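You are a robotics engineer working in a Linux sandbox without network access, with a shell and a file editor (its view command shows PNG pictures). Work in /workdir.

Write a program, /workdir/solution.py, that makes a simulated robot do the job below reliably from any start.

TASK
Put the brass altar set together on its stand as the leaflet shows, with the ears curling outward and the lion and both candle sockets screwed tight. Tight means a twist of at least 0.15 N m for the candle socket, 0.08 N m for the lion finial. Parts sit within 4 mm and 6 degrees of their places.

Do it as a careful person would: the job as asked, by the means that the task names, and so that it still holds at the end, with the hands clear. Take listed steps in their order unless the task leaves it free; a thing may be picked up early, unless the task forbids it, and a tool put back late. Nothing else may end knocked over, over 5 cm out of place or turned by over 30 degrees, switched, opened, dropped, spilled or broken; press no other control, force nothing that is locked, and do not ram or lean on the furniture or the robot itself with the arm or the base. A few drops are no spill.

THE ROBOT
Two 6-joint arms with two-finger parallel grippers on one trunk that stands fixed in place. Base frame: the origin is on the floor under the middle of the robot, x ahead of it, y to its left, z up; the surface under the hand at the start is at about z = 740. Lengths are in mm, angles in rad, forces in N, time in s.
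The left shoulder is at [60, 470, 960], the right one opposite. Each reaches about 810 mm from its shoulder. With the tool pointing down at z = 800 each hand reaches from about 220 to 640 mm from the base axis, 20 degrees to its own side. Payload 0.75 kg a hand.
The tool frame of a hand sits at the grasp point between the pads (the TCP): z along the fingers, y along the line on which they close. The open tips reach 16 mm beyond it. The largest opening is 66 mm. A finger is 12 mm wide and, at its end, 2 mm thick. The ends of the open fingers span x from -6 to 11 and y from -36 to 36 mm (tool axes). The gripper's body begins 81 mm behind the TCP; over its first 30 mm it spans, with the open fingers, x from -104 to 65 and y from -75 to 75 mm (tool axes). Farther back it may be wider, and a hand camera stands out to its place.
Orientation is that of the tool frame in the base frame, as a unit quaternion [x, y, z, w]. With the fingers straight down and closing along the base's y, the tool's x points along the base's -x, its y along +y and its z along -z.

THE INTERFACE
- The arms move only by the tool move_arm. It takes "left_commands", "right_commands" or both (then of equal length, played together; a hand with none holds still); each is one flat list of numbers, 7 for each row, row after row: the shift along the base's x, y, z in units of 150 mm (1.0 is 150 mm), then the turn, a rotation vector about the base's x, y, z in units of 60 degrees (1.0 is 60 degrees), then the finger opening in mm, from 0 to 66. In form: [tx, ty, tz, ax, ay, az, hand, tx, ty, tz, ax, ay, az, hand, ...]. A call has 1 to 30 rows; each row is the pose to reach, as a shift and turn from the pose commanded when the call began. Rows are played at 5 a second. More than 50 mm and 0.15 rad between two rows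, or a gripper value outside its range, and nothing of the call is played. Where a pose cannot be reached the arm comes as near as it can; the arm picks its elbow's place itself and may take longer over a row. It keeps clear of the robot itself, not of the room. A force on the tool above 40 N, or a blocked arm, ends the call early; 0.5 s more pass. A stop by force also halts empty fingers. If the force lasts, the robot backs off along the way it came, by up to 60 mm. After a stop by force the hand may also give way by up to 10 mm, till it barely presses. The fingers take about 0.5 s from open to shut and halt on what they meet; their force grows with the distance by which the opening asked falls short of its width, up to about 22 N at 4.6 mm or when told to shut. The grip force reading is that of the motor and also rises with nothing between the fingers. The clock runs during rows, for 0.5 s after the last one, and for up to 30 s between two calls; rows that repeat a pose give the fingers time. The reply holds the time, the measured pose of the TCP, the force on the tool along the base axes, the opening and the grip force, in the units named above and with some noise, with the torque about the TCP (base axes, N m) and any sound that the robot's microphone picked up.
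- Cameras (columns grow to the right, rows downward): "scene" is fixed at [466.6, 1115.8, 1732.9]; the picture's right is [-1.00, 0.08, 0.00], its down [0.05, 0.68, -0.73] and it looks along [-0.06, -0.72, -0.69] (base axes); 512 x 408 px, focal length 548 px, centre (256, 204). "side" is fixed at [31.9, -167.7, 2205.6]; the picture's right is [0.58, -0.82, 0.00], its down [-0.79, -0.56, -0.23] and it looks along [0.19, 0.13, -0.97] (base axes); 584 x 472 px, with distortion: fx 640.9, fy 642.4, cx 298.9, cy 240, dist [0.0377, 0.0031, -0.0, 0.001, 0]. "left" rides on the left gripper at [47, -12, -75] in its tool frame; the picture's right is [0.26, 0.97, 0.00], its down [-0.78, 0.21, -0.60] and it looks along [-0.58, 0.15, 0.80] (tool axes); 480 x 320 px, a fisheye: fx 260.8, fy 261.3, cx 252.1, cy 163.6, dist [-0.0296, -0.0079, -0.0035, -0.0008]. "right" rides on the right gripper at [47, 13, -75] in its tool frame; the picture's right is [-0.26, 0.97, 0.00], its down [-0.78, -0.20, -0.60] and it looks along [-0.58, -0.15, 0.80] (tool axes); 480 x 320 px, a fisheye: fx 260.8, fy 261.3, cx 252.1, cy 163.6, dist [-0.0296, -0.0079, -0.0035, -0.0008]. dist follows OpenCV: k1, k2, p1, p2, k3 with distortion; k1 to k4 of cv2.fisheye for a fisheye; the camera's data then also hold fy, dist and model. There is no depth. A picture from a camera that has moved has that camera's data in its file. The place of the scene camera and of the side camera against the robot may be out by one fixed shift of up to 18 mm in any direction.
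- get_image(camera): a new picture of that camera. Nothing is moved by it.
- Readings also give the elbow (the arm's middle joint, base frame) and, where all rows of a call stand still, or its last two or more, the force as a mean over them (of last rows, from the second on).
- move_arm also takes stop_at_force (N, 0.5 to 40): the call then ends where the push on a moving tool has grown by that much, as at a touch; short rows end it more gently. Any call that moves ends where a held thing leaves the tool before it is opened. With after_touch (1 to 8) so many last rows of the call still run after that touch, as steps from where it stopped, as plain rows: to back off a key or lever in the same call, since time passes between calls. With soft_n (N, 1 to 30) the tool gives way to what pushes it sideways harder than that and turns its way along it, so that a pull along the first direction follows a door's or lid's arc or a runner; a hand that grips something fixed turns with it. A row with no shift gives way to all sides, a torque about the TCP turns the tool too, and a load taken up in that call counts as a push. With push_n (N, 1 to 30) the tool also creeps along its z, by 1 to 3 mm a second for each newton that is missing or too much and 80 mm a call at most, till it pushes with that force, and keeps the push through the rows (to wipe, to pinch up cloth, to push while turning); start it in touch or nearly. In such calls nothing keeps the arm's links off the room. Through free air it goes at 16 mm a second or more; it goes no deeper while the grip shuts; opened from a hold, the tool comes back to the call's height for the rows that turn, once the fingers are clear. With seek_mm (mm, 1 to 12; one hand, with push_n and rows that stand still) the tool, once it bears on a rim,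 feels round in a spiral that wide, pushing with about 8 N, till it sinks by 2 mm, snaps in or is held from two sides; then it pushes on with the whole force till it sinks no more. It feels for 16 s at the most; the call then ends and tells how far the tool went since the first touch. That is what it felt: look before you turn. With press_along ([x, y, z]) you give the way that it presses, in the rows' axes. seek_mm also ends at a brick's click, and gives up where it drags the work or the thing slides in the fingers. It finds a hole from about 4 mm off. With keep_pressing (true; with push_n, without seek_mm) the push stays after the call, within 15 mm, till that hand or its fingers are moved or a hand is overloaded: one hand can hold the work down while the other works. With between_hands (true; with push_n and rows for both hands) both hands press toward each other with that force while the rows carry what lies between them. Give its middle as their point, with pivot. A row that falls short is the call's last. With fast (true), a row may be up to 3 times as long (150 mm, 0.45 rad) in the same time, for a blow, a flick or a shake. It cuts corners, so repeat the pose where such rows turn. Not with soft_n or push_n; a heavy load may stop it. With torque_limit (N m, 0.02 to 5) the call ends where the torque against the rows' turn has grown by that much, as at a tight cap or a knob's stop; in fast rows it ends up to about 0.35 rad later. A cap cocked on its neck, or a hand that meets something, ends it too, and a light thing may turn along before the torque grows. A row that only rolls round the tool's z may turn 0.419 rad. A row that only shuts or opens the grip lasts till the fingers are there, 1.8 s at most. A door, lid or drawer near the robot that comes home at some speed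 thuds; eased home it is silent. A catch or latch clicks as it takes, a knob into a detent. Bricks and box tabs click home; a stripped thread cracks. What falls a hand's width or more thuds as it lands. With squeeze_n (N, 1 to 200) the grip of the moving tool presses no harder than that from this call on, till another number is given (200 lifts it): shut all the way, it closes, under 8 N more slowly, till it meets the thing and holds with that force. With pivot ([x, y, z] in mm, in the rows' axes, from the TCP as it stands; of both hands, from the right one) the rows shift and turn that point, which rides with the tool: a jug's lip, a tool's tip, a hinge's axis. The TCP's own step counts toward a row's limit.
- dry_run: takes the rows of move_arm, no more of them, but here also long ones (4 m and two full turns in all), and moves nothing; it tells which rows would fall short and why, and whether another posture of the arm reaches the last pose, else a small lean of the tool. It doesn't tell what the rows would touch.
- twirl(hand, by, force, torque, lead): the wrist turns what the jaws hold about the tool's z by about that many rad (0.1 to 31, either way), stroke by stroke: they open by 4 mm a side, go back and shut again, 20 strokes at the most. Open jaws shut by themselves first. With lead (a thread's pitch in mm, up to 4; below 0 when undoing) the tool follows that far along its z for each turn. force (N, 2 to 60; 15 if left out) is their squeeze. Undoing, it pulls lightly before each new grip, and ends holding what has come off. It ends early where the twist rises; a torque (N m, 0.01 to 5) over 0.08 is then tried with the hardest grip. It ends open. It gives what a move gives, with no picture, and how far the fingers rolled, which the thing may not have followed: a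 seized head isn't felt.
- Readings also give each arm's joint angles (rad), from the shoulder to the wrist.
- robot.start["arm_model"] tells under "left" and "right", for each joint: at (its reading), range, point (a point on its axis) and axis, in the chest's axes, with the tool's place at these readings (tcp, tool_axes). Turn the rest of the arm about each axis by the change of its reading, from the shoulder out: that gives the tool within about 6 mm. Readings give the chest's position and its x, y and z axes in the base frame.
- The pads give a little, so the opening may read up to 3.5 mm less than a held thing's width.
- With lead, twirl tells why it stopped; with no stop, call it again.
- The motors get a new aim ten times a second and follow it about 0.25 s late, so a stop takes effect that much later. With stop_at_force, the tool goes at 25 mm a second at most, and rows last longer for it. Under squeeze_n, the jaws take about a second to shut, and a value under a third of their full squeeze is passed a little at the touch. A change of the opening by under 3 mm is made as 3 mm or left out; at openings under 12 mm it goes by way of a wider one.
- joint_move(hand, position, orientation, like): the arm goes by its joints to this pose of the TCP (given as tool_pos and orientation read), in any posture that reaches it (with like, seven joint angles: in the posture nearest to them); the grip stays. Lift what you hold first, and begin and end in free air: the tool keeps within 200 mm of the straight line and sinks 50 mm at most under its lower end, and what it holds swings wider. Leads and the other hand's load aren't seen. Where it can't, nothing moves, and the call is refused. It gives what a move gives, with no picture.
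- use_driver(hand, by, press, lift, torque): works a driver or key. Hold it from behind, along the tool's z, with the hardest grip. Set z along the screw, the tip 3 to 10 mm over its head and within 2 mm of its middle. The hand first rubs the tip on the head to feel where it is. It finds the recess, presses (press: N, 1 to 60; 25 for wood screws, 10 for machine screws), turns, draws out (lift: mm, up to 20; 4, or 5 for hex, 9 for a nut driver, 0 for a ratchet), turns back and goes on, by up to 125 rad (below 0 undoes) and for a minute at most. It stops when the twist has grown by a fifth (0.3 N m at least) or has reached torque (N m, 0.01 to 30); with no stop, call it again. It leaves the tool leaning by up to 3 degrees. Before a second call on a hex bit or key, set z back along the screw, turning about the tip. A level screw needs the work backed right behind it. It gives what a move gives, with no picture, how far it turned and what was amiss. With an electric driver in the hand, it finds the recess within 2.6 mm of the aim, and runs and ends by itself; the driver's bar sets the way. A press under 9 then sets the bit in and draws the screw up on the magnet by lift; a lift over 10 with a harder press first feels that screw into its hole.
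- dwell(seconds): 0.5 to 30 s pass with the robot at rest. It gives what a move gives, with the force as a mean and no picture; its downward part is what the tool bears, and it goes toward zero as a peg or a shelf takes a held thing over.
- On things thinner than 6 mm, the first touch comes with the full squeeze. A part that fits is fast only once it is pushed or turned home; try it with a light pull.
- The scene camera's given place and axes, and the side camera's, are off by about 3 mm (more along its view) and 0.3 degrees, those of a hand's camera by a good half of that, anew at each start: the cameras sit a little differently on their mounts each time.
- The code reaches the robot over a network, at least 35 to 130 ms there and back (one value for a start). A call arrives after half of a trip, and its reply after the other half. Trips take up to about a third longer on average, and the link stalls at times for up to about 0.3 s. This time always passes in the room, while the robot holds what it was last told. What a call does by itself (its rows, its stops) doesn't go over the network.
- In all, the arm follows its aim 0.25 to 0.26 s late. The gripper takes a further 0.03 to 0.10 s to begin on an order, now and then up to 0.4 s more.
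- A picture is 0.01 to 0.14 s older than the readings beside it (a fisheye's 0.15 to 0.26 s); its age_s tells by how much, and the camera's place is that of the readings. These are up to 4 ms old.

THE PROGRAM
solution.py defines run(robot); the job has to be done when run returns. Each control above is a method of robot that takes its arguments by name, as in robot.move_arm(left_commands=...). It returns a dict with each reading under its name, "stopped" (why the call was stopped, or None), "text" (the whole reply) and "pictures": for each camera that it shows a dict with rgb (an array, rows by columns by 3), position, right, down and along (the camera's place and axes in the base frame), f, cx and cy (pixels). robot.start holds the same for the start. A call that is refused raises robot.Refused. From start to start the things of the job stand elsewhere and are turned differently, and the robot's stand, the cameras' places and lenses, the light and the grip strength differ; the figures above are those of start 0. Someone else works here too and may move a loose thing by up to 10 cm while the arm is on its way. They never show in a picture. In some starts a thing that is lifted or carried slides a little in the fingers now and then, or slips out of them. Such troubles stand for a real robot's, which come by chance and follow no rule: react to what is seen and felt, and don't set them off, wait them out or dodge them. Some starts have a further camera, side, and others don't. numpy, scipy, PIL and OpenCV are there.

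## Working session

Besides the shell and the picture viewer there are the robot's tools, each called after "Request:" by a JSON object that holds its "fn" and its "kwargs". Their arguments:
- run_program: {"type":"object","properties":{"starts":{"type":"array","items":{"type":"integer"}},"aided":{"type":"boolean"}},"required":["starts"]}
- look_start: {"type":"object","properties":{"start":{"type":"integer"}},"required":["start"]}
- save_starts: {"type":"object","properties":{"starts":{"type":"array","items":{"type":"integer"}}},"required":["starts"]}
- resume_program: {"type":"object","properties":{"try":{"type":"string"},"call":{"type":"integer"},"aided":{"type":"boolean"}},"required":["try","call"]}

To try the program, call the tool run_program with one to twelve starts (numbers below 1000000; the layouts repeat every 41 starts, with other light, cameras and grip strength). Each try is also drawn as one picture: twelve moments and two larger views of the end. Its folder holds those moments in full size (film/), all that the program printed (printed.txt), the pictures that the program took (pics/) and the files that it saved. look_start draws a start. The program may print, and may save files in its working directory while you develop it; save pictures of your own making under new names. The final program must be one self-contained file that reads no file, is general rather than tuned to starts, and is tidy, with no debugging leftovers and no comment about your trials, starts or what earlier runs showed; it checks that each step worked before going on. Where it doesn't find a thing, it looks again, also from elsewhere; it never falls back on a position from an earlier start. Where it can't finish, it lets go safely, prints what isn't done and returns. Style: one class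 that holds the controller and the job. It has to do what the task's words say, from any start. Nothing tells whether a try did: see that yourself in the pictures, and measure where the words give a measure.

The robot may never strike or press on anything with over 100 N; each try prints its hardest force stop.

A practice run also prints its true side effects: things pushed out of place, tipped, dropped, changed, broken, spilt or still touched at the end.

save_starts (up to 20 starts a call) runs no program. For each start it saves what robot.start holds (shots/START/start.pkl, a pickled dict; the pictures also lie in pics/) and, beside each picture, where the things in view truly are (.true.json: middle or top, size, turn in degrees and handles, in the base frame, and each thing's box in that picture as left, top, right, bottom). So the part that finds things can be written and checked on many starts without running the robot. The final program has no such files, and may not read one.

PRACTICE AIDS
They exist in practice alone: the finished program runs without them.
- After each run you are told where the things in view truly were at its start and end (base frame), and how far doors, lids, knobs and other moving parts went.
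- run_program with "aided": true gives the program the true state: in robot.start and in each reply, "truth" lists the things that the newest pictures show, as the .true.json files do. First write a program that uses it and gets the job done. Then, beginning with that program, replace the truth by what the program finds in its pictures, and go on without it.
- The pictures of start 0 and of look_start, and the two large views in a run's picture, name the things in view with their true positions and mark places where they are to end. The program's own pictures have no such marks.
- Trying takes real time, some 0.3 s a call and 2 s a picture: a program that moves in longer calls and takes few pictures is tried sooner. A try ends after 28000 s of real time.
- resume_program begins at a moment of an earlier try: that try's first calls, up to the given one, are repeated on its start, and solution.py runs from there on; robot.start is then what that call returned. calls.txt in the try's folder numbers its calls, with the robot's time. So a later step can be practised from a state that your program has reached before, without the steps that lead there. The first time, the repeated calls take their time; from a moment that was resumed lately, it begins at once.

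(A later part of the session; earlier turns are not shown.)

```bash
cd /workdir; cat src/e_job.py
```

```text
from b_see import *
from d_parts import *

# ---------------------------------------------------------------- the controller and the job

ARM_DOUBT = np.r_[np.array([1.2, 0.6, 0.7, 3.2, 2.5, 3.0]) * DEG, spread((0.4, 0.5, 0.05), (7, 3.5, 1.2)),
                  spread(0.25, (1.5, 1.5, 2.8))]  # joints' zeros, the shoulder's mount, the camera's mount
ROUNDING = 0.032 * DEG  # of the joints' readings
COUNTS = {"stand": 1, "rack": 1, "burner": 1, "ear": 2, "lid": 1, "lion": 1, "foot": 2, "baluster": 2, "catcher": 2,
          "sleeve": 2, "socket": 2, "candle": 2}
RELAY_COST = 2.5
TRIES = 18  # steps and setbacks for one part
HEAVY = 0.2  # kg
LOST_MOTION = 12 * DEG  # by which a screwed part may lag the hand in one stroke
PADS = at(2.5, 0, 10)
SLIDE = spread((2, 15, 3), (7, 0.7, 7))  # how far a thing may shift between the pads
FAR_SLIDE = spread((2, 15, 3), (25, 0.7, 25))
CELL = 4.0
GRID = np.stack(np.meshgrid(np.arange(100, 1000, CELL), np.arange(-700, 850, CELL), indexing="ij"), -1)


class AltarJob:
    """Holds what is known of the arms and the parts, moves the arms and does the job."""

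    def __init__(self, robot):
        self.robot = robot
        self.rng = np.random.default_rng(1)
        self.arms = [Rec(hand=hand, span=np.arange(24) + 24 * i, error=np.zeros(24), held=None, hold=None,
                         read=np.zeros(6), opening=66.0, press=0.0, way_out=[], misses=0, trim=np.zeros(12),
                         trim_cov=np.diag(np.full(18, 0.07 * DEG) ** 2))
                     for i, hand in enumerate(HANDS)]
        kinds = [kind for kind, count in COUNTS.items() for _ in range(count)]
        self.things = [Rec(kind=kind, form=KINDS[kind], span=np.arange(6) + 48 + 6 * i, T=np.eye(4), holder=None,
                           lost=True, seat=None, fit=None, proof=0.0, missed=0) for i, kind in enumerate(kinds)]
        self.cov = np.diag(np.r_[ARM_DOUBT, np.zeros(6), ARM_DOUBT, np.zeros(6), np.ones(6 * len(kinds))] ** 2)
        self.stand, self.rack = self.things[:2]
        self.seats = seats_on(self.stand)
        self.surveyed, self.room, self.bare, self.ghosts, self.shunned = False, None, None, [], []
        self.note(robot.start)
        for arm in self.arms:
            arm.mount = inverse(self.tool(arm)) @ read_camera(robot.start["pictures"][arm.hand]).given
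            self.forget_aim(arm)

    def all_of(self, kind):
        return [thing for thing in self.things if thing.kind == kind]

    # ------------------------------------------------------------ readings and motion

    def note(self, reply):
        """Keeps the readings of a reply. The tool's place refines the rounded joint angles."""
        for arm in self.arms:
            q = np.array(reply[arm.hand + "_joint angles"])[JOINTS] * SENSE[arm.hand]
            if abs(q - arm.read).max() > 0.04 * DEG:
                links = frames(SHOULDER[arm.hand], q)
                J = (adjoint(pose(-links[-1][:3, 3])) @ joint_twists(links))[3:]
                miss = np.array(reply[arm.hand + "_tool_pos"]) - links[-1][:3, 3]
                arm.read, arm.q = q, q + J.T @ np.linalg.solve(J @ J.T + 1e5 * np.eye(3), miss)
                self.new_stance(arm)
            arm.gap, arm.squeeze = reply[arm.hand + "_finger_gap"], reply[arm.hand + "_grip_force"]
            arm.force = np.array(reply.get(arm.hand + "_mean force", reply[arm.hand + "_ft_force"]))
            arm.torque = np.array(reply[arm.hand + "_torque"])
        return reply

    def new_stance(self, arm):
        """Forgets what pictures have told of the rounding of an arm's readings."""
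        span = arm.span[18:]
        arm.error[18:], self.cov[span], self.cov[:, span] = 0, 0, 0
        self.cov[span, span] = ROUNDING ** 2

    def links(self, arm, q=None, error=None):
        """Where the links truly are at these readings."""
        error = arm.error if error is None else error
        return frames(SHOULDER[arm.hand] @ nudge(error[6:12]), (arm.q if q is None else q) + error[:6] + error[18:])

    def tool(self, arm, q=None):
        return self.links(arm, q)[-1]

    def joints(self, arm, T):
        """The readings at which the tool truly has these poses."""
        return joints_for(inverse(SHOULDER[arm.hand] @ nudge(arm.error[6:12])) @ T, 1) - arm.error[:6]

    def where(self, thing):
        return thing.T if thing.holder is None else self.tool(thing.holder) @ thing.T

    def give(self, arm, q):
        """How far the joints sag at these angles, and how far they trail their aim when they slide."""
        torques = weight_torques(q, (arm.held.form.kg if arm.held else 0.0) - arm.press / 9.81)
        return SAG * torques + arm.trim[:6], np.maximum(friction_band(torques) + arm.trim[6:], 0.03 * DEG)

    def aimed(self, arm):
        """The joint angles that the motors aim at."""
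        options = [joints_for(inverse(SHOULDER[arm.hand]) @ arm.aim, flip) for flip in (1, -1)]
        q = min(options, key=lambda option: abs(option - arm.q).sum())
        swing = q[3] - arm.q[3] if abs(arm.q[4]) < 8 * DEG else 0.0
        return q + np.array([0, 0, 0, -1, 0, 1]) * swing

    def send(self, arm, aims, opening=None, **options):
        """Plays tool poses, as the robot reckons them, row by row. Returns why it stopped, if it did."""
        arm.opening = arm.opening if opening is None else float(np.clip(opening, 0, 66))
        for first in range(0, len(aims), 30):
            chunk = aims[first:first + 30]
            rows = np.c_[(chunk[:, :3, 3] - arm.aim[:3, 3]) / 150,
                         twist_of(chunk @ inverse(arm.aim))[:, :3] / (60 * DEG), np.full(len(chunk), arm.opening)]
            reply = self.note(self.robot.move_arm(**{arm.hand + "_commands": rows.ravel().tolist()}, **options))
            arm.aim = chunk[-1]
            if reply["stopped"] or "out of reach" in reply["text"]:
                self.forget_aim(arm)
                self.say("stopped:", (reply["stopped"] or reply["text"].split("out of reach")[1])[:90])  # dev
                if arm.held and "left the tool" in reply["text"]:
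                    self.note(self.robot.dwell(seconds=1.0))
                self.check_grip(arm)
                return reply["stopped"] or "out of reach"
        self.check_grip(arm)
        return None

    def check_grip(self, arm):
        thing = arm.held
        if thing and arm.gap < 0.33 * arm.first_gap:
            thing.T, thing.holder, thing.lost, arm.held = self.where(thing), None, True, None
            raise RuntimeError(f"the {thing.kind} slipped out of the fingers")

    def forget_aim(self, arm):
        """After a call that moved the aim by itself, takes it to be where the arm would rest as it stands."""
        arm.press = 0.0
        arm.aim = frames(SHOULDER[arm.hand], arm.q - self.give(arm, arm.q)[0])[-1]
        arm.trim_cov[12:, 12:] += np.diag(spread(1.0, 5.0) ** 2)

    def play(self, arm, path, opening=None, learn=True, rest=2, **options):
        """Takes the joints through rows of angles, aiming past them by their sag and friction."""
        path = np.r_[arm.q[None], path]
        sag, band = self.give(arm, path)
        sides = [np.clip((self.aimed(arm) - arm.q + sag[0]) / band[0], -1, 1)]
        for step in np.diff(path, axis=0):
            sides.append(np.clip(sides[-1] + step / (0.07 * DEG), -1, 1))
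        aims = frames(SHOULDER[arm.hand], (path - sag + np.array(sides) * band)[1:])[-1]
        starts = np.r_[arm.aim[None], aims[:-1]]
        steps = twist_of(inverse(starts) @ aims)
        counts = 1 + np.maximum(length(steps[:, :3]) / 0.145, length(steps[:, 3:]) / 48).astype(int)
        rows = [between(start, aim, np.arange(1, n + 1) / n) for start, aim, n in zip(starts, aims, counts)]
        stopped = self.send(arm, np.concatenate(rows + [aims[[-1] * rest]]), opening, **options)
        arm.trim_cov[:6, :6] += np.diag(np.minimum(0.002 * abs(path[-1] - path[0]) + 0.005 * DEG, 0.07 * DEG) ** 2)
        if learn and not stopped and abs(arm.q - path[-1]).max() < 5 * DEG:
            sliding = (abs(sides[-1]) > 0.99) & (abs(path[-1] - path[max(0, len(path) - 4)]) > 0.25 * DEG)
            self.learn(arm, arm.q - path[-1], sides[-1], np.where(sliding, 0.04 * DEG, 0.6 * band[-1]))
        return stopped

    def learn(self, arm, miss, sides, loose):
        """Corrects the joints' sag and friction, and the aim that the robot holds, by how far a move missed."""
        links = frames(SHOULDER[arm.hand], arm.q)
        J = adjoint(pose(-links[-1][:3, 3])) @ joint_twists(links)
        J[:3] = links[-1][:3, :3].T @ J[:3]
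        spill = np.linalg.pinv(J)
        H = np.c_[np.eye(6), -np.diag(sides), spill]
        noise = spill * spread(0.13, 0.45) ** 2 @ spill.T + np.diag(loose ** 2)
        gain = arm.trim_cov @ H.T @ np.linalg.inv(H @ arm.trim_cov @ H.T + noise)
        change = gain @ miss
        arm.trim, arm.aim = arm.trim + change[:12], pose(change[15:]) @ arm.aim @ pose(turn=change[12:15])
        arm.trim_cov -= gain @ H @ arm.trim_cov

    def paced(self, arm, way, speed):
        """Rows along a dense way of joint angles, at a speed in mm a row, eased at both ends."""
        poses = self.tool(arm, way)
        moves = twist_of(inverse(poses[:-1]) @ poses[1:])
        effort = np.max([length(moves[:, 3:]), 310 * length(moves[:, :3]), 200 * abs(np.diff(way, axis=0)).max(1)], 0)
        marks = np.r_[0, np.cumsum(effort + 1e-6)]
        count = 1
        while True:
            pace = np.minimum(np.minimum(0.4 * np.arange(1, count + 1), 0.2 * np.arange(count, 0, -1) ** 1.5), 1)
            if pace.sum() * speed >= marks[-1]:
                spots = np.cumsum(pace) / pace.sum() * marks[-1]
                return np.stack([np.interp(spots, marks, column) for column in way.T], -1)
            count += 1

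    def line(self, arm, *goals, speed=20.0, **options):
        """Takes the tool straight from each true pose to the next."""
        poses = [between(*ends, np.linspace(0, 1, 25)) for ends in zip((self.tool(arm), *goals), goals)]
        way = np.unwrap(self.joints(arm, np.concatenate(poses)), axis=0)
        return self.play(arm, self.paced(arm, np.clip(way, LOWER, UPPER), speed), **options)

    def swing(self, arm, stops, speed=36.0, **options):
        """Takes the joints straight from each set of angles to the next."""
        stops = np.array([arm.q, *stops])
        marks = np.linspace(0, len(stops) - 1, 60 * len(stops))
        way = np.stack([np.interp(marks, np.arange(len(stops)), column) for column in stops.T], -1)
        stopped = self.play(arm, self.paced(arm, way, speed), **options)
        if not stopped and abs(arm.q - stops[-1]).max() > 25 * DEG:
            self.say("REPOSE", arm.q / DEG, stops / DEG)  # dev
            self.repose(arm, stops[-1])
        return stopped

    def repose(self, arm, q):
        """Goes to these joint angles where rows have left the wrist in another posture."""
        T, like = frames(SHOULDER[arm.hand], q)[-1], np.zeros(7)
        like[JOINTS] = q * SENSE[arm.hand]
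        try:
            self.note(self.robot.joint_move(hand=arm.hand, position=T[:3, 3].tolist(), like=like.tolist(),
                                            orientation=Rotation.from_matrix(T[:3, :3]).as_quat().tolist()))
        except self.robot.Refused:
            return
        arm.aim = T
        self.play(arm, q[None], learn=False, rest=2)

    def fingers(self, arm, opening, rows=3, **options):
        return self.send(arm, arm.aim[None].repeat(rows, 0), opening, **options)

    # ------------------------------------------------------------ the filter

    def picture(self, arm):
        """Takes a picture. Its camera's given axes refine the rounded joint angles; its given place is shifted."""
        cam = read_camera(self.robot.get_image(camera=arm.hand)["pictures"][arm.hand])
        links = frames(SHOULDER[arm.hand], arm.q)
        J = adjoint(inverse(links[-1])) @ joint_twists(links) / spread(0.03, 0.1)[:, None]
        miss = np.r_[twist_of(inverse(links[-1]) @ cam.given @ inverse(arm.mount))[:3] / (0.03 * DEG), 0, 0, 0]
        arm.q = arm.q + np.linalg.solve(J.T @ J + np.eye(6) / (0.05 * DEG) ** 2, J.T @ miss)
        cam.arm, cam.stances = arm, [Rec(arm=a, q=a.q, gap=a.gap, read=a.read) for a in (arm, self.other(arm))]
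        return self.pose_camera(cam)

    def pose_camera(self, cam, without=None):
        """Gives a picture its camera's true pose, and the bodies that may hide something in it."""
        tools = [self.tool(stance.arm, stance.q) for stance in cam.stances]
        cam.T = tools[0] @ cam.arm.mount @ nudge(cam.arm.error[12:18])
        back = inverse(cam.T)
        cam.bodies = [(finger, back @ tool @ at(y=side * stance.gap / 2))
                      for tool, stance in zip(tools, cam.stances) for finger, side in zip(FINGERS, (1, -1))]
        cam.bodies += [(t.form.mesh, back @ self.where(t)) for t in self.things if not t.lost and t is not without]
        return cam

    def put(self, thing, T, doubt, holder=None, frame=None):
        """Sets a thing's pose, in the base frame or in a tool's, and the doubt of it in a frame."""
        frame = pose(carry(T, thing.form.mesh.middle * UP)) if frame is None else frame
        A = adjoint(inverse(T) @ frame) * doubt
        self.cov[thing.span], self.cov[:, thing.span] = 0, 0
        self.cov[np.ix_(thing.span, thing.span)] = A @ A.T + 1e-12 * np.eye(6)
        thing.T, thing.holder, thing.lost, thing.missed = T, holder, False, 0

    def loosen(self, things, doubt, frame=None):
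        """Allows that some things have moved a little as one, in a frame or about the foot of the first."""
        frame = pose(things[0].T[:3, 3]) if frame is None else frame
        A = np.concatenate([adjoint(inverse(thing.T) @ frame) * doubt for thing in things])
        span = np.concatenate([thing.span for thing in things])
        self.cov[np.ix_(span, span)] += A @ A.T

    def belief(self):
        return self.cov.copy(), [arm.error.copy() for arm in self.arms], [(thing.T, thing.fit) for thing in self.things]

    def believe(self, belief):
        self.cov = belief[0].copy()
        for arm, error in zip(self.arms, belief[1]):
            arm.error = error.copy()
        for thing, entry in zip(self.things, belief[2]):
            thing.T, thing.fit = entry

    def in_view(self, cam, things, y):
        """The fingers and things in the camera's frame after the change y of the filter's state and of each body's
        own misfit; and how their twists follow y."""
        arm, carriers, entries = cam.arm, {None: (np.eye(4), np.zeros((6, len(y))))}, []
        for stance in cam.stances:
            hand, span = stance.arm.hand, stance.arm.span
            links, moves = self.links(stance.arm, stance.q, stance.arm.error + y[span]), np.zeros((6, len(y)))
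            moves[:, span[:6]] = moves[:, span[18:]] = joint_twists(links)
            moves[:, span[6:12]] = adjoint(SHOULDER[hand])
            carriers[hand] = links[-1], moves
            entries += [(finger, hand, at(y=side * stance.gap / 2), None) for finger, side in zip(FINGERS, (1, -1))]
< truncated lines 264-302 >
...anted = [k for k, thing in enumerate(things, 4) if only is None or any(thing is other for other in only)]
        for index in wanted:
            things[index - 4].fit = None
        for reach, lenient, shrink in ((12, 0.05, (1, 0.7, 0.5)), (7, 0.15, (0.4, 0.25, 0.15)), (4, 0.3, (0.1, 0, 0))):
            bodies, A = self.in_view(cam, things, y)
            e = visible_edges(cam, bodies, [0, 1] * with_fingers + wanted)
            if e is None:
                return
            find_edges(cam, e, reach, lenient)
            J = np.zeros((len(e.x), count, 6))
            J[np.arange(len(e.x)), e.body] = np.c_[cross(e.x, e.normal), e.normal] / e.size[:, None]
            J, spread_of = J.reshape(len(e.x), -1), prior @ A.T
            S, start = A @ spread_of, A @ y
            wide = np.minimum(np.sqrt(((J @ S) * J).sum(1)) * 1.5, 6.0)
            fellows = np.bincount(e.body)[e.body]
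            worth = np.minimum(1, (60 + 0.1 * fellows) / (fellows + 1))  # the points of one body share their errors
            for share in shrink:
                sigma = np.hypot(share * wide, 0.9)
                offsets, trust = match(e, J @ (A @ y - start), sigma)
                weighted = J.T * worth * trust / sigma ** 2
                solver = np.linalg.inv(np.eye(len(S)) + weighted @ J @ S)
                y = spread_of @ (solver @ (weighted @ (offsets + J @ start)))
        self.cov -= spread_of[:size] @ solver @ weighted @ J @ spread_of[:size].T
        self.cov = (self.cov + self.cov.T) / 2
        for arm in self.arms:
            arm.error = arm.error + y[arm.span]
        for index, thing in enumerate(things, 4):
            thing.T = thing.T @ nudge(y[thing.span])
            mine = some(e, (e.body == index) & e.marked)
            if len(mine.x) >= 12:
                gain, seen = contrast(cam, mine, bodies[index][1], 1.7 * np.median(mine.size))
                thing.fit = gain / seen if seen >= max(12, len(mine.x) / 2) else None
        if stale:
            self.new_stance(cam.arm)
        self.pose_camera(cam)

    # ------------------------------------------------------------ finding things

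    def ground(self, spots):
        """The height of the table at some spots, or of the stand or, once the work has begun, the rack on it."""
        height = np.full(spots.shape[:-1], TABLE_Z)
        for thing in [self.stand] + [self.rack] * (self.room is not None):
            local = carry(inverse(thing.T), np.concatenate([spots, 0 * spots[..., :1]], -1))
            size = thing.form.mesh.V.max(0)
            height += size[2] * ((abs(local[..., :2]) < size[:2]).all(-1) & (not thing.lost))
        return height

    def table_map(self, cams, stuffs, height):
        """For each cell at a height over the ground: in how many pictures it shows the stuffs, and is in view."""
        points = np.concatenate([GRID, self.ground(GRID)[..., None] + height], -1)
        like, free = np.zeros((2, len(cams), *GRID.shape[:2]), np.float32)
        for k, cam in enumerate(cams):
            X = carry(inverse(cam.T), points)
            uv = project(cam, X)
            free[k] = open_at(cam, uv) & (length(X) < 2.6 * (cam.T[2, 3] - TABLE_Z))
            like[k] = sum(stuff_at(cam, stuff, uv) for stuff in stuffs) * free[k]
        likely = like.sum(0) > 0.25 * free.sum(0)
        for k, cam in enumerate(cams):
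            asked = likely & (free[k] > 0)
            X = carry(inverse(cam.T), points[asked])
            depth, stuff = first_hit(cam.bodies[2:], unit(X))
            free[k][asked] = (depth > length(X)) & ~np.isin(stuff, stuffs)
        return (like * free).sum(0), free.sum(0)

    def blobs(self, cams, stuffs, height, split):
        """The patches of some stuffs that no known thing accounts for, or their lobes."""
        shown, seen = self.table_map(cams, stuffs, height)
        mask = ndimage.binary_opening(shown > (0.5 if split else 0.62) * seen + 0.1, np.ones((2, 2)))
        labels, count = ndimage.label(mask)
        if split and count:
            depth = ndimage.gaussian_filter(ndimage.distance_transform_edt(mask), 1.0)
            peaks, count = ndimage.label(mask & (depth == ndimage.maximum_filter(depth, 5)))
            labels = peaks[tuple(ndimage.distance_transform_edt(peaks == 0, return_indices=True)[1])] * mask
        found = [GRID[labels == k] for k in range(1, count + 1)]
        return [Rec(cells=cells, middle=cells.mean(0)) for cells in found if len(cells) > 6]

    def best_views(self, cams, point, count):
        """The pictures that show a point from nearest."""
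        def rank(cam):
            X = carry(inverse(cam.T), point + 22 * np.r_[np.eye(3), -np.eye(3)[:2]])
            return length(X).mean() / (open_at(cam, project(cam, X)).mean() ** 3 + 1e-3)

        return [cam for cam in sorted(cams, key=rank)[:count] if rank(cam) < 2500]

    def recognise(self, cams, form, middle, reach=14.0):
        """The best pose of a kind of part at rest near a spot, and its score."""
        tries = []
        for rest in form.rests:
            upright = lean_of(rest) < 0.1
            steps = 1 if upright and form.turns > 2 else 10 // (form.turns if upright else 1)
            for step in range(steps):
                frame = at(*middle, self.ground(middle), step * 36 * DEG)
                wide = spread((0, 0, 22 * (steps > 1)), (reach, reach, 0))
                tries.append(best_pose(cams[:3], form.mesh, frame @ rest, frame, wide, self.rng, 2, 120) + (wide,))
        refined = [best_pose(cams, form.mesh, T, pose(carry(T, form.mesh.middle)), 0.4 * wide, self.rng, 3, 100)
                   for T, _, wide in sorted(tries, key=lambda entry: -entry[1])[:2]]
        return max(refined, key=lambda entry: entry[1])

    def search(self, cams, split=False):
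        """Looks in these pictures for the things that are lost. A tall thing that is seen from one side only
        stands at the near end of its patch."""
        if self.stand.lost:
            self.refind_stand(cams)
        for stuffs, height in (((PINE, RED), 20), ((BRASS,), 7), ((RED,), 6), ((RED,), 25)):
            wanted = [t for t in self.things if t.lost and t.form.stuff == stuffs[0]]
            offers = []
            for blob in self.blobs([self.pose_camera(cam) for cam in cams], stuffs, height, split) if wanted else []:
                blob.views = self.best_views(cams, np.r_[blob.middle, self.ground(blob.middle) + 15], 5)
                for kind in sorted({thing.kind for thing in wanted}) if blob.views else []:
                    size = np.prod(np.ptp(KINDS[kind].mesh.V[:, :2], axis=0)) / CELL ** 2
                    nearest = np.argsort(sum(length(blob.cells - cam.T[:2, 3]) for cam in blob.views))
                    spots = [blob.middle, blob.cells[nearest[:int(0.7 * size)]].mean(0)]
                    if (0.5 if kind == "rack" else 0.15) < len(blob.cells) / size < 6:
                        offers += [(*self.recognise(blob.views, KINDS[kind], spot), kind, blob)
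                                   for spot in spots[:1 + (length(spots[0] - spots[1]) > 12)]]
            for T, score, kind, blob in sorted(offers, key=lambda offer: -offer[1]):
                thing = next((t for t in wanted if t.lost and t.kind == kind), None)
                if thing and score > 0.4 and blob.views and self.confirm(blob.views, thing, T):
                    blob.views = []
            if PINE in stuffs and not self.rack.lost and any(t.lost and t.kind in RACKED for t in self.things):
                self.fill_rack(cams)

    def fit_anew(self, cams, thing, T):
        """How well the edges in these pictures would bear out a thing that rests at about a pose, and just where."""
        before, lost = self.belief(), thing.lost
        self.set_down(thing, T, 3.0)
        for cam in cams:
            self.absorb(cam, [thing])
        proof, T = self.borne_out(cams, thing), thing.T
        self.believe(before)
        thing.lost = lost
        return proof, T

    def confirm(self, cams, thing, T):
        """Takes a lost thing to rest at about a pose, if these pictures bear that out."""
        proof, T = max((self.fit_anew(cams, thing, T) for T in either_way(thing.form, T)), key=lambda fit: fit[0])
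        if proof >= 0.3:
            self.set_down(thing, T, 2.0)
        return not thing.lost

    def borne_out(self, cams, thing):
        return np.mean([support(self.pose_camera(cam, thing), thing.form.mesh, self.where(thing)) for cam in cams])

    def set_down(self, thing, T, doubt):
        """Notes that a thing rests at a pose, to within so many mm sideways."""
        upright = lean_of(T) < 0.1
        yaw = 0.01 if upright and thing.form.turns > 2 else min(2 * doubt / thing.form.mesh.radius / DEG, 8)
        tilt = 0.15 if upright else 4
        self.put(thing, T, spread((tilt, tilt, yaw), (doubt, doubt, 0.15 if upright else 1.0)), frame=pose(T[:3, 3]))

    def fill_rack(self, cams):
        """Finds which way round the rack stands and what stands in its slots."""
        views = self.best_views([self.pose_camera(cam) for cam in cams], carry(self.rack.T, (0, 0, 50)), 5)
        options = []
        for R in (self.rack.T, self.rack.T @ at(yaw=np.pi)):
            found = []
            for kind, x in RACK_SLOTS:
                slot = R @ at(x, 0, RACK_FLOOR)
                if any(not t.lost and length(self.where(t)[:3, 3] - slot[:3, 3]) < 5 for t in self.all_of(kind)):
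                    found.append((slot, 1.0, slot, None))
                    continue
                found.append(max((best_pose(views, KINDS[kind].mesh, slot @ at(yaw=yaw), slot, spread(1, (3, 3, 0)),
                                            self.rng, 2, 60) + (slot @ at(yaw=yaw), kind) for yaw in (0, np.pi)),
                                 key=lambda entry: entry[1]))
            options.append((sum(entry[1] for entry in found), found))
        for _, score, slot, kind in max(options, key=lambda option: option[0])[1]:
            thing = next((t for t in self.all_of(kind) if t.lost), None)
            if thing and score > 0.2:
                self.put(thing, slot, spread((2, 2, 3 if kind == "ear" else 0.01), (2, 2, 0.2)), frame=slot)

    def stand_spot(self, cams):
        """The pose at which the stand covers the most wood and felt, if there is any."""
        shown, seen = self.table_map([self.pose_camera(cam) for cam in cams], (WOOD, RED), STAND_TOP)
        share = (shown / (seen + 1)).astype(np.float32)
        best = (0, None)
        for yaw in np.arange(0, 180, 5) * DEG:
            spots = abs(np.stack(np.mgrid[-50:51, -50:51], -1) * CELL @ at(yaw=yaw)[:2, :2])
            votes = cv2.filter2D(share, -1, (spots < (190, 58)).all(-1).astype(np.float32), borderType=0)
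            if votes.max() > best[0]:
                best = (votes.max(), at(*GRID[np.unravel_index(votes.argmax(), votes.shape)], TABLE_Z, yaw))
        return best[1]

    def refind_stand(self, cams):
        """Finds the stand after it has been moved, and with it all that sits on it."""
        stand, known, T = self.stand, self.stand.T, self.stand_spot(cams)
        if T is not None:
            T = T @ at(yaw=np.pi * (T[:3, 0] @ known[:3, 0] < 0))
            for reach in (spread((0, 0, 7), (30, 30, 0)), spread((0, 0, 1.5), (6, 6, 0))):
                T = best_pose(cams, stand.form.mesh, T, pose(T[:3, 3]), reach, self.rng)[0]
            if self.confirm(cams, stand, T):
                for thing in (thing for thing in self.things if thing.seat):
                    self.set_down(thing, stand.T @ inverse(known) @ thing.T, 2.0)

    def find_stand(self, cams):
        """Finds the stand in pictures whose cameras are not yet known well, and from it the arms' errors."""
        stand, T = self.stand, self.stand_spot(cams)
        if T is None:
            return False
        self.set_down(stand, T, 25.0)
        good = 0
        for cam in sorted(cams, key=lambda cam: -self.share_in_view(cam, stand)):
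            if self.share_in_view(cam, stand) > 0.35:
                self.pose_camera(cam, stand)
                doubt = np.sqrt(np.diag(self.cov)[cam.arm.span[3:6]].sum()) / DEG
                T, score = best_pose([cam], stand.form.mesh, stand.T, cam.T, spread(min(3 * doubt + 2, 13), 0),
                                     self.rng, 5, 900)
                if score > 0.35:
                    self.absorb(cam, None, twist_of(inverse(cam.T) @ stand.T @ inverse(T) @ cam.T)[:3], True)
                    good += (stand.fit or 0) > 0.5
        stand.lost = good < 4
        return not stand.lost

    def share_in_view(self, cam, thing):
        points = carry(inverse(self.pose_camera(cam).T) @ thing.T, thing.form.balls[:, :3])
        return open_at(cam, project(cam, points)).mean()

    def reabsorb(self, cams):
        """Fits everything to these pictures anew, starting from what is known."""
        self.cov[:48], self.cov[:, :48] = 0, 0
        self.cov[:48, :48] = np.diag(np.tile(np.r_[0.4 * ARM_DOUBT, np.full(6, ROUNDING)], 2) ** 2)
        for thing in self.things:
            if not thing.lost:
                self.loosen([thing], spread((0, 0, 1 if thing.form.turns <= 2 else 0), (2, 2, 0)))
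        for cam in cams:
            self.absorb(cam, with_fingers=True)

    def map_room(self, cams):
        """Finds where the table is bare, and how far each spot over it is from things that aren't of the job."""
        cells = GRID[::2, ::2]
        levels = (np.arange(42) + 0.5) * 2 * CELL
        points = np.concatenate([cells, np.full(cells.shape[:2] + (1,), TABLE_Z)], -1)

        def sight(spots):
            shown, seen = np.zeros(spots.shape[:-1]), np.zeros(spots.shape[:-1])
            for cam in cams:
                uv = project(cam, carry(inverse(cam.T), spots))
                free = open_at(cam, uv) & (stuff_at(cam, BRASS, uv) < 0.5)
                shown, seen = shown + free * (stuff_at(cam, TEAL, uv) > 0.7), seen + free
            return shown > np.minimum(0.3 * seen, 1), seen

        bare, seen = sight(points)
        hull = cv2.convexHull(np.argwhere(ndimage.binary_opening(bare, iterations=4))[:, ::-1].astype(np.int32))
        table = cv2.fillConvexPoly(np.zeros(bare.shape, np.uint8), hull, 1) > 0
        apart = clearance(pose(points + 5 * UP), np.zeros((1, 4)), self.solids(), 60.0)
        covered = ndimage.binary_opening(~bare & (seen > 1) & (apart > 10), np.ones((3, 3)))
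        taken = ndimage.binary_erosion(table, iterations=3) & covered & (apart > 30)
        taken = ndimage.binary_dilation(ndimage.binary_opening(taken, iterations=2), iterations=4, mask=covered)
        filled = np.zeros(bare.shape + levels.shape, bool)
        filled[taken] = np.cumsum(sight(points[taken][:, None] + levels[:, None] * UP)[0], axis=1) < 2
        self.room = ndimage.distance_transform_edt(~filled, 2 * CELL).astype(np.float32)
        self.bare = ndimage.distance_transform_edt(table & ~taken, 2 * CELL)
```

```bash
cd /workdir; sed -n 228,360p runs/042_start118/said.txt | cut -c1-200
```

```text
[568] lowered off [-0.16 -0.05  4.2 ] lean 0.5 press 0.0 F [-0.06 -0.68  3.96] proof 0.63
[572] left off [ 0.03  0.42  0.28  0.18 -0.1   3.96] proof 1.05
== 572 t=1185 cpu=139 socket
== 572 t=1185 cpu=139 candle
[572] leg candle left cost 0.26 pitch 30.0 width 16 
[575] near candle 1.05 0.47 moved [ 0.03 -0.01 -0.    0.06 -0.08  0.  ]
[580] at 1.05 0.44 off [ 0.07  0.17 -0.26  0.98  0.97 -0.04]
[583] gap 14.6 of 16 moved [ 0.17 -0.28 -0.19]
[585] held 0.92 in hand [ 0.67  1.37  0.64 -2.11  0.5   0.54] gap 14.6
[586] DROP candle 0 [ 248.17 -197.8   822.08] lean 41
[589] SETBACK the candle slipped out of the fingers
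== 590 t=1222 cpu=140 candle
[598] found candle [253.75 -86.81 747.74] lean 76
== 598 t=1242 cpu=141 candle
[598] leg candle right cost 0.27 pitch 15.0 width 16 
[600] near candle 1.14 0.58 moved [-0.03 -0.03  0.    0.08 -0.05 -0.  ]
[602] at 1.03 0.54 off [-0.14 -0.15  0.29 -0.33  0.36 -0.08]
[603] gap 14.9 of 16 moved [-0.08  0.07  0.09]
[605] held 0.87 in hand [-0.25 -0.86  0.31  0.62 -0.34  0.12] gap 14.9
[611] view 0.91 0.65 224.0 cos 0.18 changed [-0.73 -0.77  0.4 ]
[613] hover [-0.28 -0.15  3.52] lean 0.5
[615] lowered off [ 0.73 -0.44 12.1 ] lean 0.6 press 0.0 F [5.6  7.31 4.14] proof 0.83
[618] lowered off [ 0.17 -0.13 10.97] lean 0.1 press 4.0 F [-5.22 -7.21  2.77] proof 0.82
[620] lowered off [0.16 0.04 7.99] lean 0.2 press 8.0 F [1.43 1.48 7.85] proof 0.83
[622] lowered off [0.13 0.06 6.74] lean 0.2 press 8.0 F [0.83 0.66 8.3 ] proof 0.82
[624] lowered off [-0.21 -0.7   1.52] lean 0.8 press 12.0 F [-3.77 -4.88  4.36] proof 0.86
[626] lowered off [-0.46 -0.78  0.38] lean 0.4 press 12.0 F [ 3.17  3.24 11.34] proof 0.85
[630] left off [ 0.03  0.12  0.12 -0.54 -0.73  0.21] proof 0.91
== 630 t=1294 cpu=147 candle
[630] leg candle left cost 3.16 pitch 105.0 width 16 
[633] near candle 0.78 0.85 moved [ 1.48 -7.62 -1.82 -0.86  0.66 -0.27]
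[636] at 0.71 0.67 off [ 0.5   2.37 -0.87  0.54  1.61  0.75]
[639] gap 14.9 of 16 moved [ 0.37  0.5  -0.28]
[641] held 0.64 in hand [-0.41 -1.15 -0.16  0.86 -0.29 -0.42] gap 14.9
[650] view 0.77 0.73 272.0 cos 0.29 changed [-0.3  -0.29 -0.75]
[652] hover [0.17 0.19 2.65] lean 0.1
[654] lowered off [ 0.08 -0.28 12.34] lean 0.9 press 0.0 F [-2.65  4.22  6.93] proof 0.87
[658] lowered off [ 0.2  -0.42 11.51] lean 0.7 press 4.0 F [ 0.54 -1.69  5.52] proof 0.86
[660] lowered off [ 0.58 -0.21  8.69] lean 0.5 press 8.0 F [ 1.3  -1.53  5.15] proof 0.77
[662] lowered off [ 0.5  -0.04  7.34] lean 0.6 press 8.0 F [0.02 1.98 7.51] proof 0.83
[664] lowered off [0.7  0.21 6.48] lean 0.6 press 12.0 F [-0.63  3.8  12.36] proof 0.86
[666] lowered off [0.69 0.23 6.59] lean 0.6 press 16.0 F [-1.2   4.84 14.94] proof 0.85
[668] lowered off [0.74 0.39 6.65] lean 0.5 press 20.0 F [-1.36  3.83 16.23] proof 0.83
[670] lowered off [0.91 0.48 5.69] lean 0.0 press 24.0 F [-2.15  4.28 20.75] proof 0.85
[674] left off [-0.58 -1.32  0.02  0.07  0.55  4.95] proof 1.22
[677] checked candle 1.04 [-0.19  0.57  4.79] 0.2
[679] checked candle 0.98 [0.03 0.21 4.25] 0.5
== 679 t=1400 cpu=154 candle
[679] leg candle left cost 0.0 pitch 0.0 width 16 
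[681] near candle 0.85 0.81 moved [-0.06  0.13  0.01  0.03  0.2  -0.07]
[683] at 0.82 0.66 off [ 0.13 -0.14 -0.12  0.34 -0.64 -0.13]
[684] gap 14.6 of 16 moved [0.07 0.03 0.6 ]
[686] lowered off [-1.34  0.63  5.02] lean 1.8 press 4.0 F [-2.48  0.59  8.52] proof 0.78
[688] lowered off [-0.92  0.44  5.39] lean 1.2 press 8.0 F [ 2.93 -1.87  9.89] proof 0.78
[690] lowered off [-0.86  0.41  5.69] lean 1.3 press 12.0 F [ 1.74 -0.76 12.38] proof 0.8
[692] lowered off [-0.37  0.29  5.57] lean 1.1 press 16.0 F [ 1.58 -1.35 15.91] proof 0.8
[694] lowered off [0.05 0.21 5.61] lean 1.2 press 20.0 F [ 1.23 -1.01 19.36] proof 0.79
[696] shifted candle 0.41 0.83 [-0.12 -0.83  0.05  0.69 -0.22 -5.5 ]
[696] lowered off [0.05 0.12 6.91] lean 0.7 press 24.0 F [ 2.58 -0.95 19.82] proof 0.83
[700] left off [ 0.16  0.09  0.06 -0.27  0.73  7.04] proof 0.92
[702] checked candle 1.0 [-0.3   0.02  5.24] 1.4
[705] checked candle 0.87 [ 0.18 -0.04  4.95] 1.6
== 705 t=1440 cpu=159 candle
[705] leg candle left cost 0.04 pitch 15.0 width 16 
[707] near candle 1.02 0.77 moved [-0.01  0.07 -0.    0.27  0.22 -0.01]
[709] at 0.86 0.55 off [-0.13  0.17  0.01 -0.79  0.63  0.67]
[712] gap 14.6 of 16 moved [0.08 0.04 0.  ]
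[714] lowered off [ 0.21 -0.04  4.36] lean 0.1 press 4.0 F [ 3.18 -1.39  6.53] proof 0.44
[716] lowered off [-0.02  0.05  4.21] lean 0.6 press 8.0 F [-3.5   1.56  6.51] proof 0.47
[718] lowered off [ 0.32 -0.15  4.34] lean 0.5 press 12.0 F [ 0.65 -1.35 14.11] proof 0.46
[720] lowered off [0.09 0.07 4.04] lean 1.1 press 16.0 F [-4.9   1.7  13.44] proof 0.49
[722] lowered off [ 1.26 -0.24  3.44] lean 1.7 press 20.0 F [ 0.9  -0.81 19.32] proof 0.37
[724] lowered off [0.46 0.22 3.47] lean 0.9 press 24.0 F [ 3.78 -2.4  16.67] proof 0.4
[728] left off [ 0.53  0.44  0.08  0.68 -0.53  4.29] proof 1.02
[730] checked candle 1.02 [0.49 0.27 4.69] 1.5
[732] checked candle 0.97 [0.55 0.21 5.21] 1.5
== 732 t=1483 cpu=164 candle
[732] leg candle left cost 0.09 pitch 15.0 width 16 
[734] near candle 0.69 0.55 moved [ 0.02 -0.07 -0.01 -0.13  0.1  -0.04]
[736] at 0.65 0.54 off [-0.18 -0.05 -0.2  -0.61  0.04 -0.1 ]
[737] gap 14.6 of 16 moved [0.28 0.02 0.01]
[739] lowered off [0.84 0.51 5.37] lean 0.4 press 4.0 F [ 4.25 -3.18  7.35] proof 0.5
[741] lowered off [0.97 0.34 5.43] lean 0.3 press 8.0 F [-2.87  1.5   8.06] proof 0.49
[743] lowered off [1.04 0.32 5.27] lean 0.4 press 12.0 F [-5.56  3.14 10.26] proof 0.5
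[745] lowered off [0.99 0.32 5.39] lean 0.5 press 16.0 F [-4.16  2.44 12.03] proof 0.51
[747] lowered off [0.76 0.33 5.09] lean 0.5 press 20.0 F [-0.94  0.01 18.03] proof 0.48
[749] lowered off [0.81 0.44 4.  ] lean 0.8 press 24.0 F [ 0.46 -1.53 20.28] proof 0.41
[753] left off [ 0.07 -0.35 -0.14  0.47  0.01  3.88] proof 0.74
[755] checked candle 0.99 [0.48 0.19 4.08] 1.0
[757] checked candle 1.03 [0.35 0.31 4.12] 0.9
== 757 t=1520 cpu=169 candle
[757] leg candle left cost 0.14 pitch 30.0 width 16 
[759] near candle 1.04 0.8 moved [-0.07  0.2   0.02 -0.12 -0.19  0.14]
[761] at 0.78 0.37 off [-0.06  0.15  0.24 -0.12  1.59  0.11]
[764] gap 14.9 of 16 moved [ 0.18 -0.44 -0.17]
[766] lowered off [ 1.23 -0.4   4.7 ] lean 0.8 press 4.0 F [-0.67  1.71  8.49] proof 0.53
[768] lowered off [ 1.25 -0.5   4.93] lean 0.4 press 8.0 F [-3.98  3.35  7.48] proof 0.57
[770] lowered off [ 1.55 -0.65  5.11] lean 0.5 press 12.0 F [-4.14  3.63 10.75] proof 0.55
[772] lowered off [ 1.53 -0.76  5.15] lean 0.1 press 16.0 F [-2.59  3.15 12.99] proof 0.54
[774] lowered off [ 1.61 -0.81  5.18] lean 0.2 press 20.0 F [-4.48  2.97 15.91] proof 0.55
[776] lowered off [ 2.03 -1.03  5.25] lean 0.4 press 24.0 F [-0.34 -1.09 23.38] proof 0.51
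[780] left off [-0.37 -0.15 -0.28  0.64 -1.78  5.75] proof 1.06
[782] checked candle 1.02 [ 0.66 -0.22  4.84] 2.5
[784] checked candle 0.96 [ 0.48 -0.3   4.43] 2.6
== 784 t=1560 cpu=173 candle
[784] leg candle left cost 0.27 pitch 30.0 width 16 
[786] near candle 0.65 0.55 moved [ 0.32 -0.06 -0.02  0.03  0.21 -0.05]
[788] at 0.54 0.47 off [-0.25 -0.14  0.27 -1.35 -0.09 -0.33]
[790] gap 14.6 of 16 moved [0. 0. 0.]
[792] lowered off [ 0.3  -0.41  4.05] lean 1.5 press 4.0 F [ 4.09 -4.25  6.43] proof 0.61
[794] lowered off [-0.1  -0.46  3.44] lean 1.2 press 8.0 F [ 2.52 -3.02  9.13] proof 0.66
[796] lowered off [-0.25 -0.46  2.92] lean 1.0 press 12.0 F [-2.11  1.27 11.84] proof 0.64
[798] lowered off [-0.01 -0.33  2.34] lean 0.8 press 16.0 F [-0.96 -0.47 16.07] proof 0.64
[800] lowered off [-0.26 -0.39  2.21] lean 1.0 press 20.0 F [-2.47  0.95 18.88] proof 0.65
[802] lowered off [ 0.02 -0.5   1.68] lean 1.1 press 24.0 F [-1.12 -0.52 22.2 ] proof 0.63
[806] left off [-0.69  0.01 -0.28  0.05 -0.44  1.82] proof 0.54
== 807 t=1597 cpu=178 end
```

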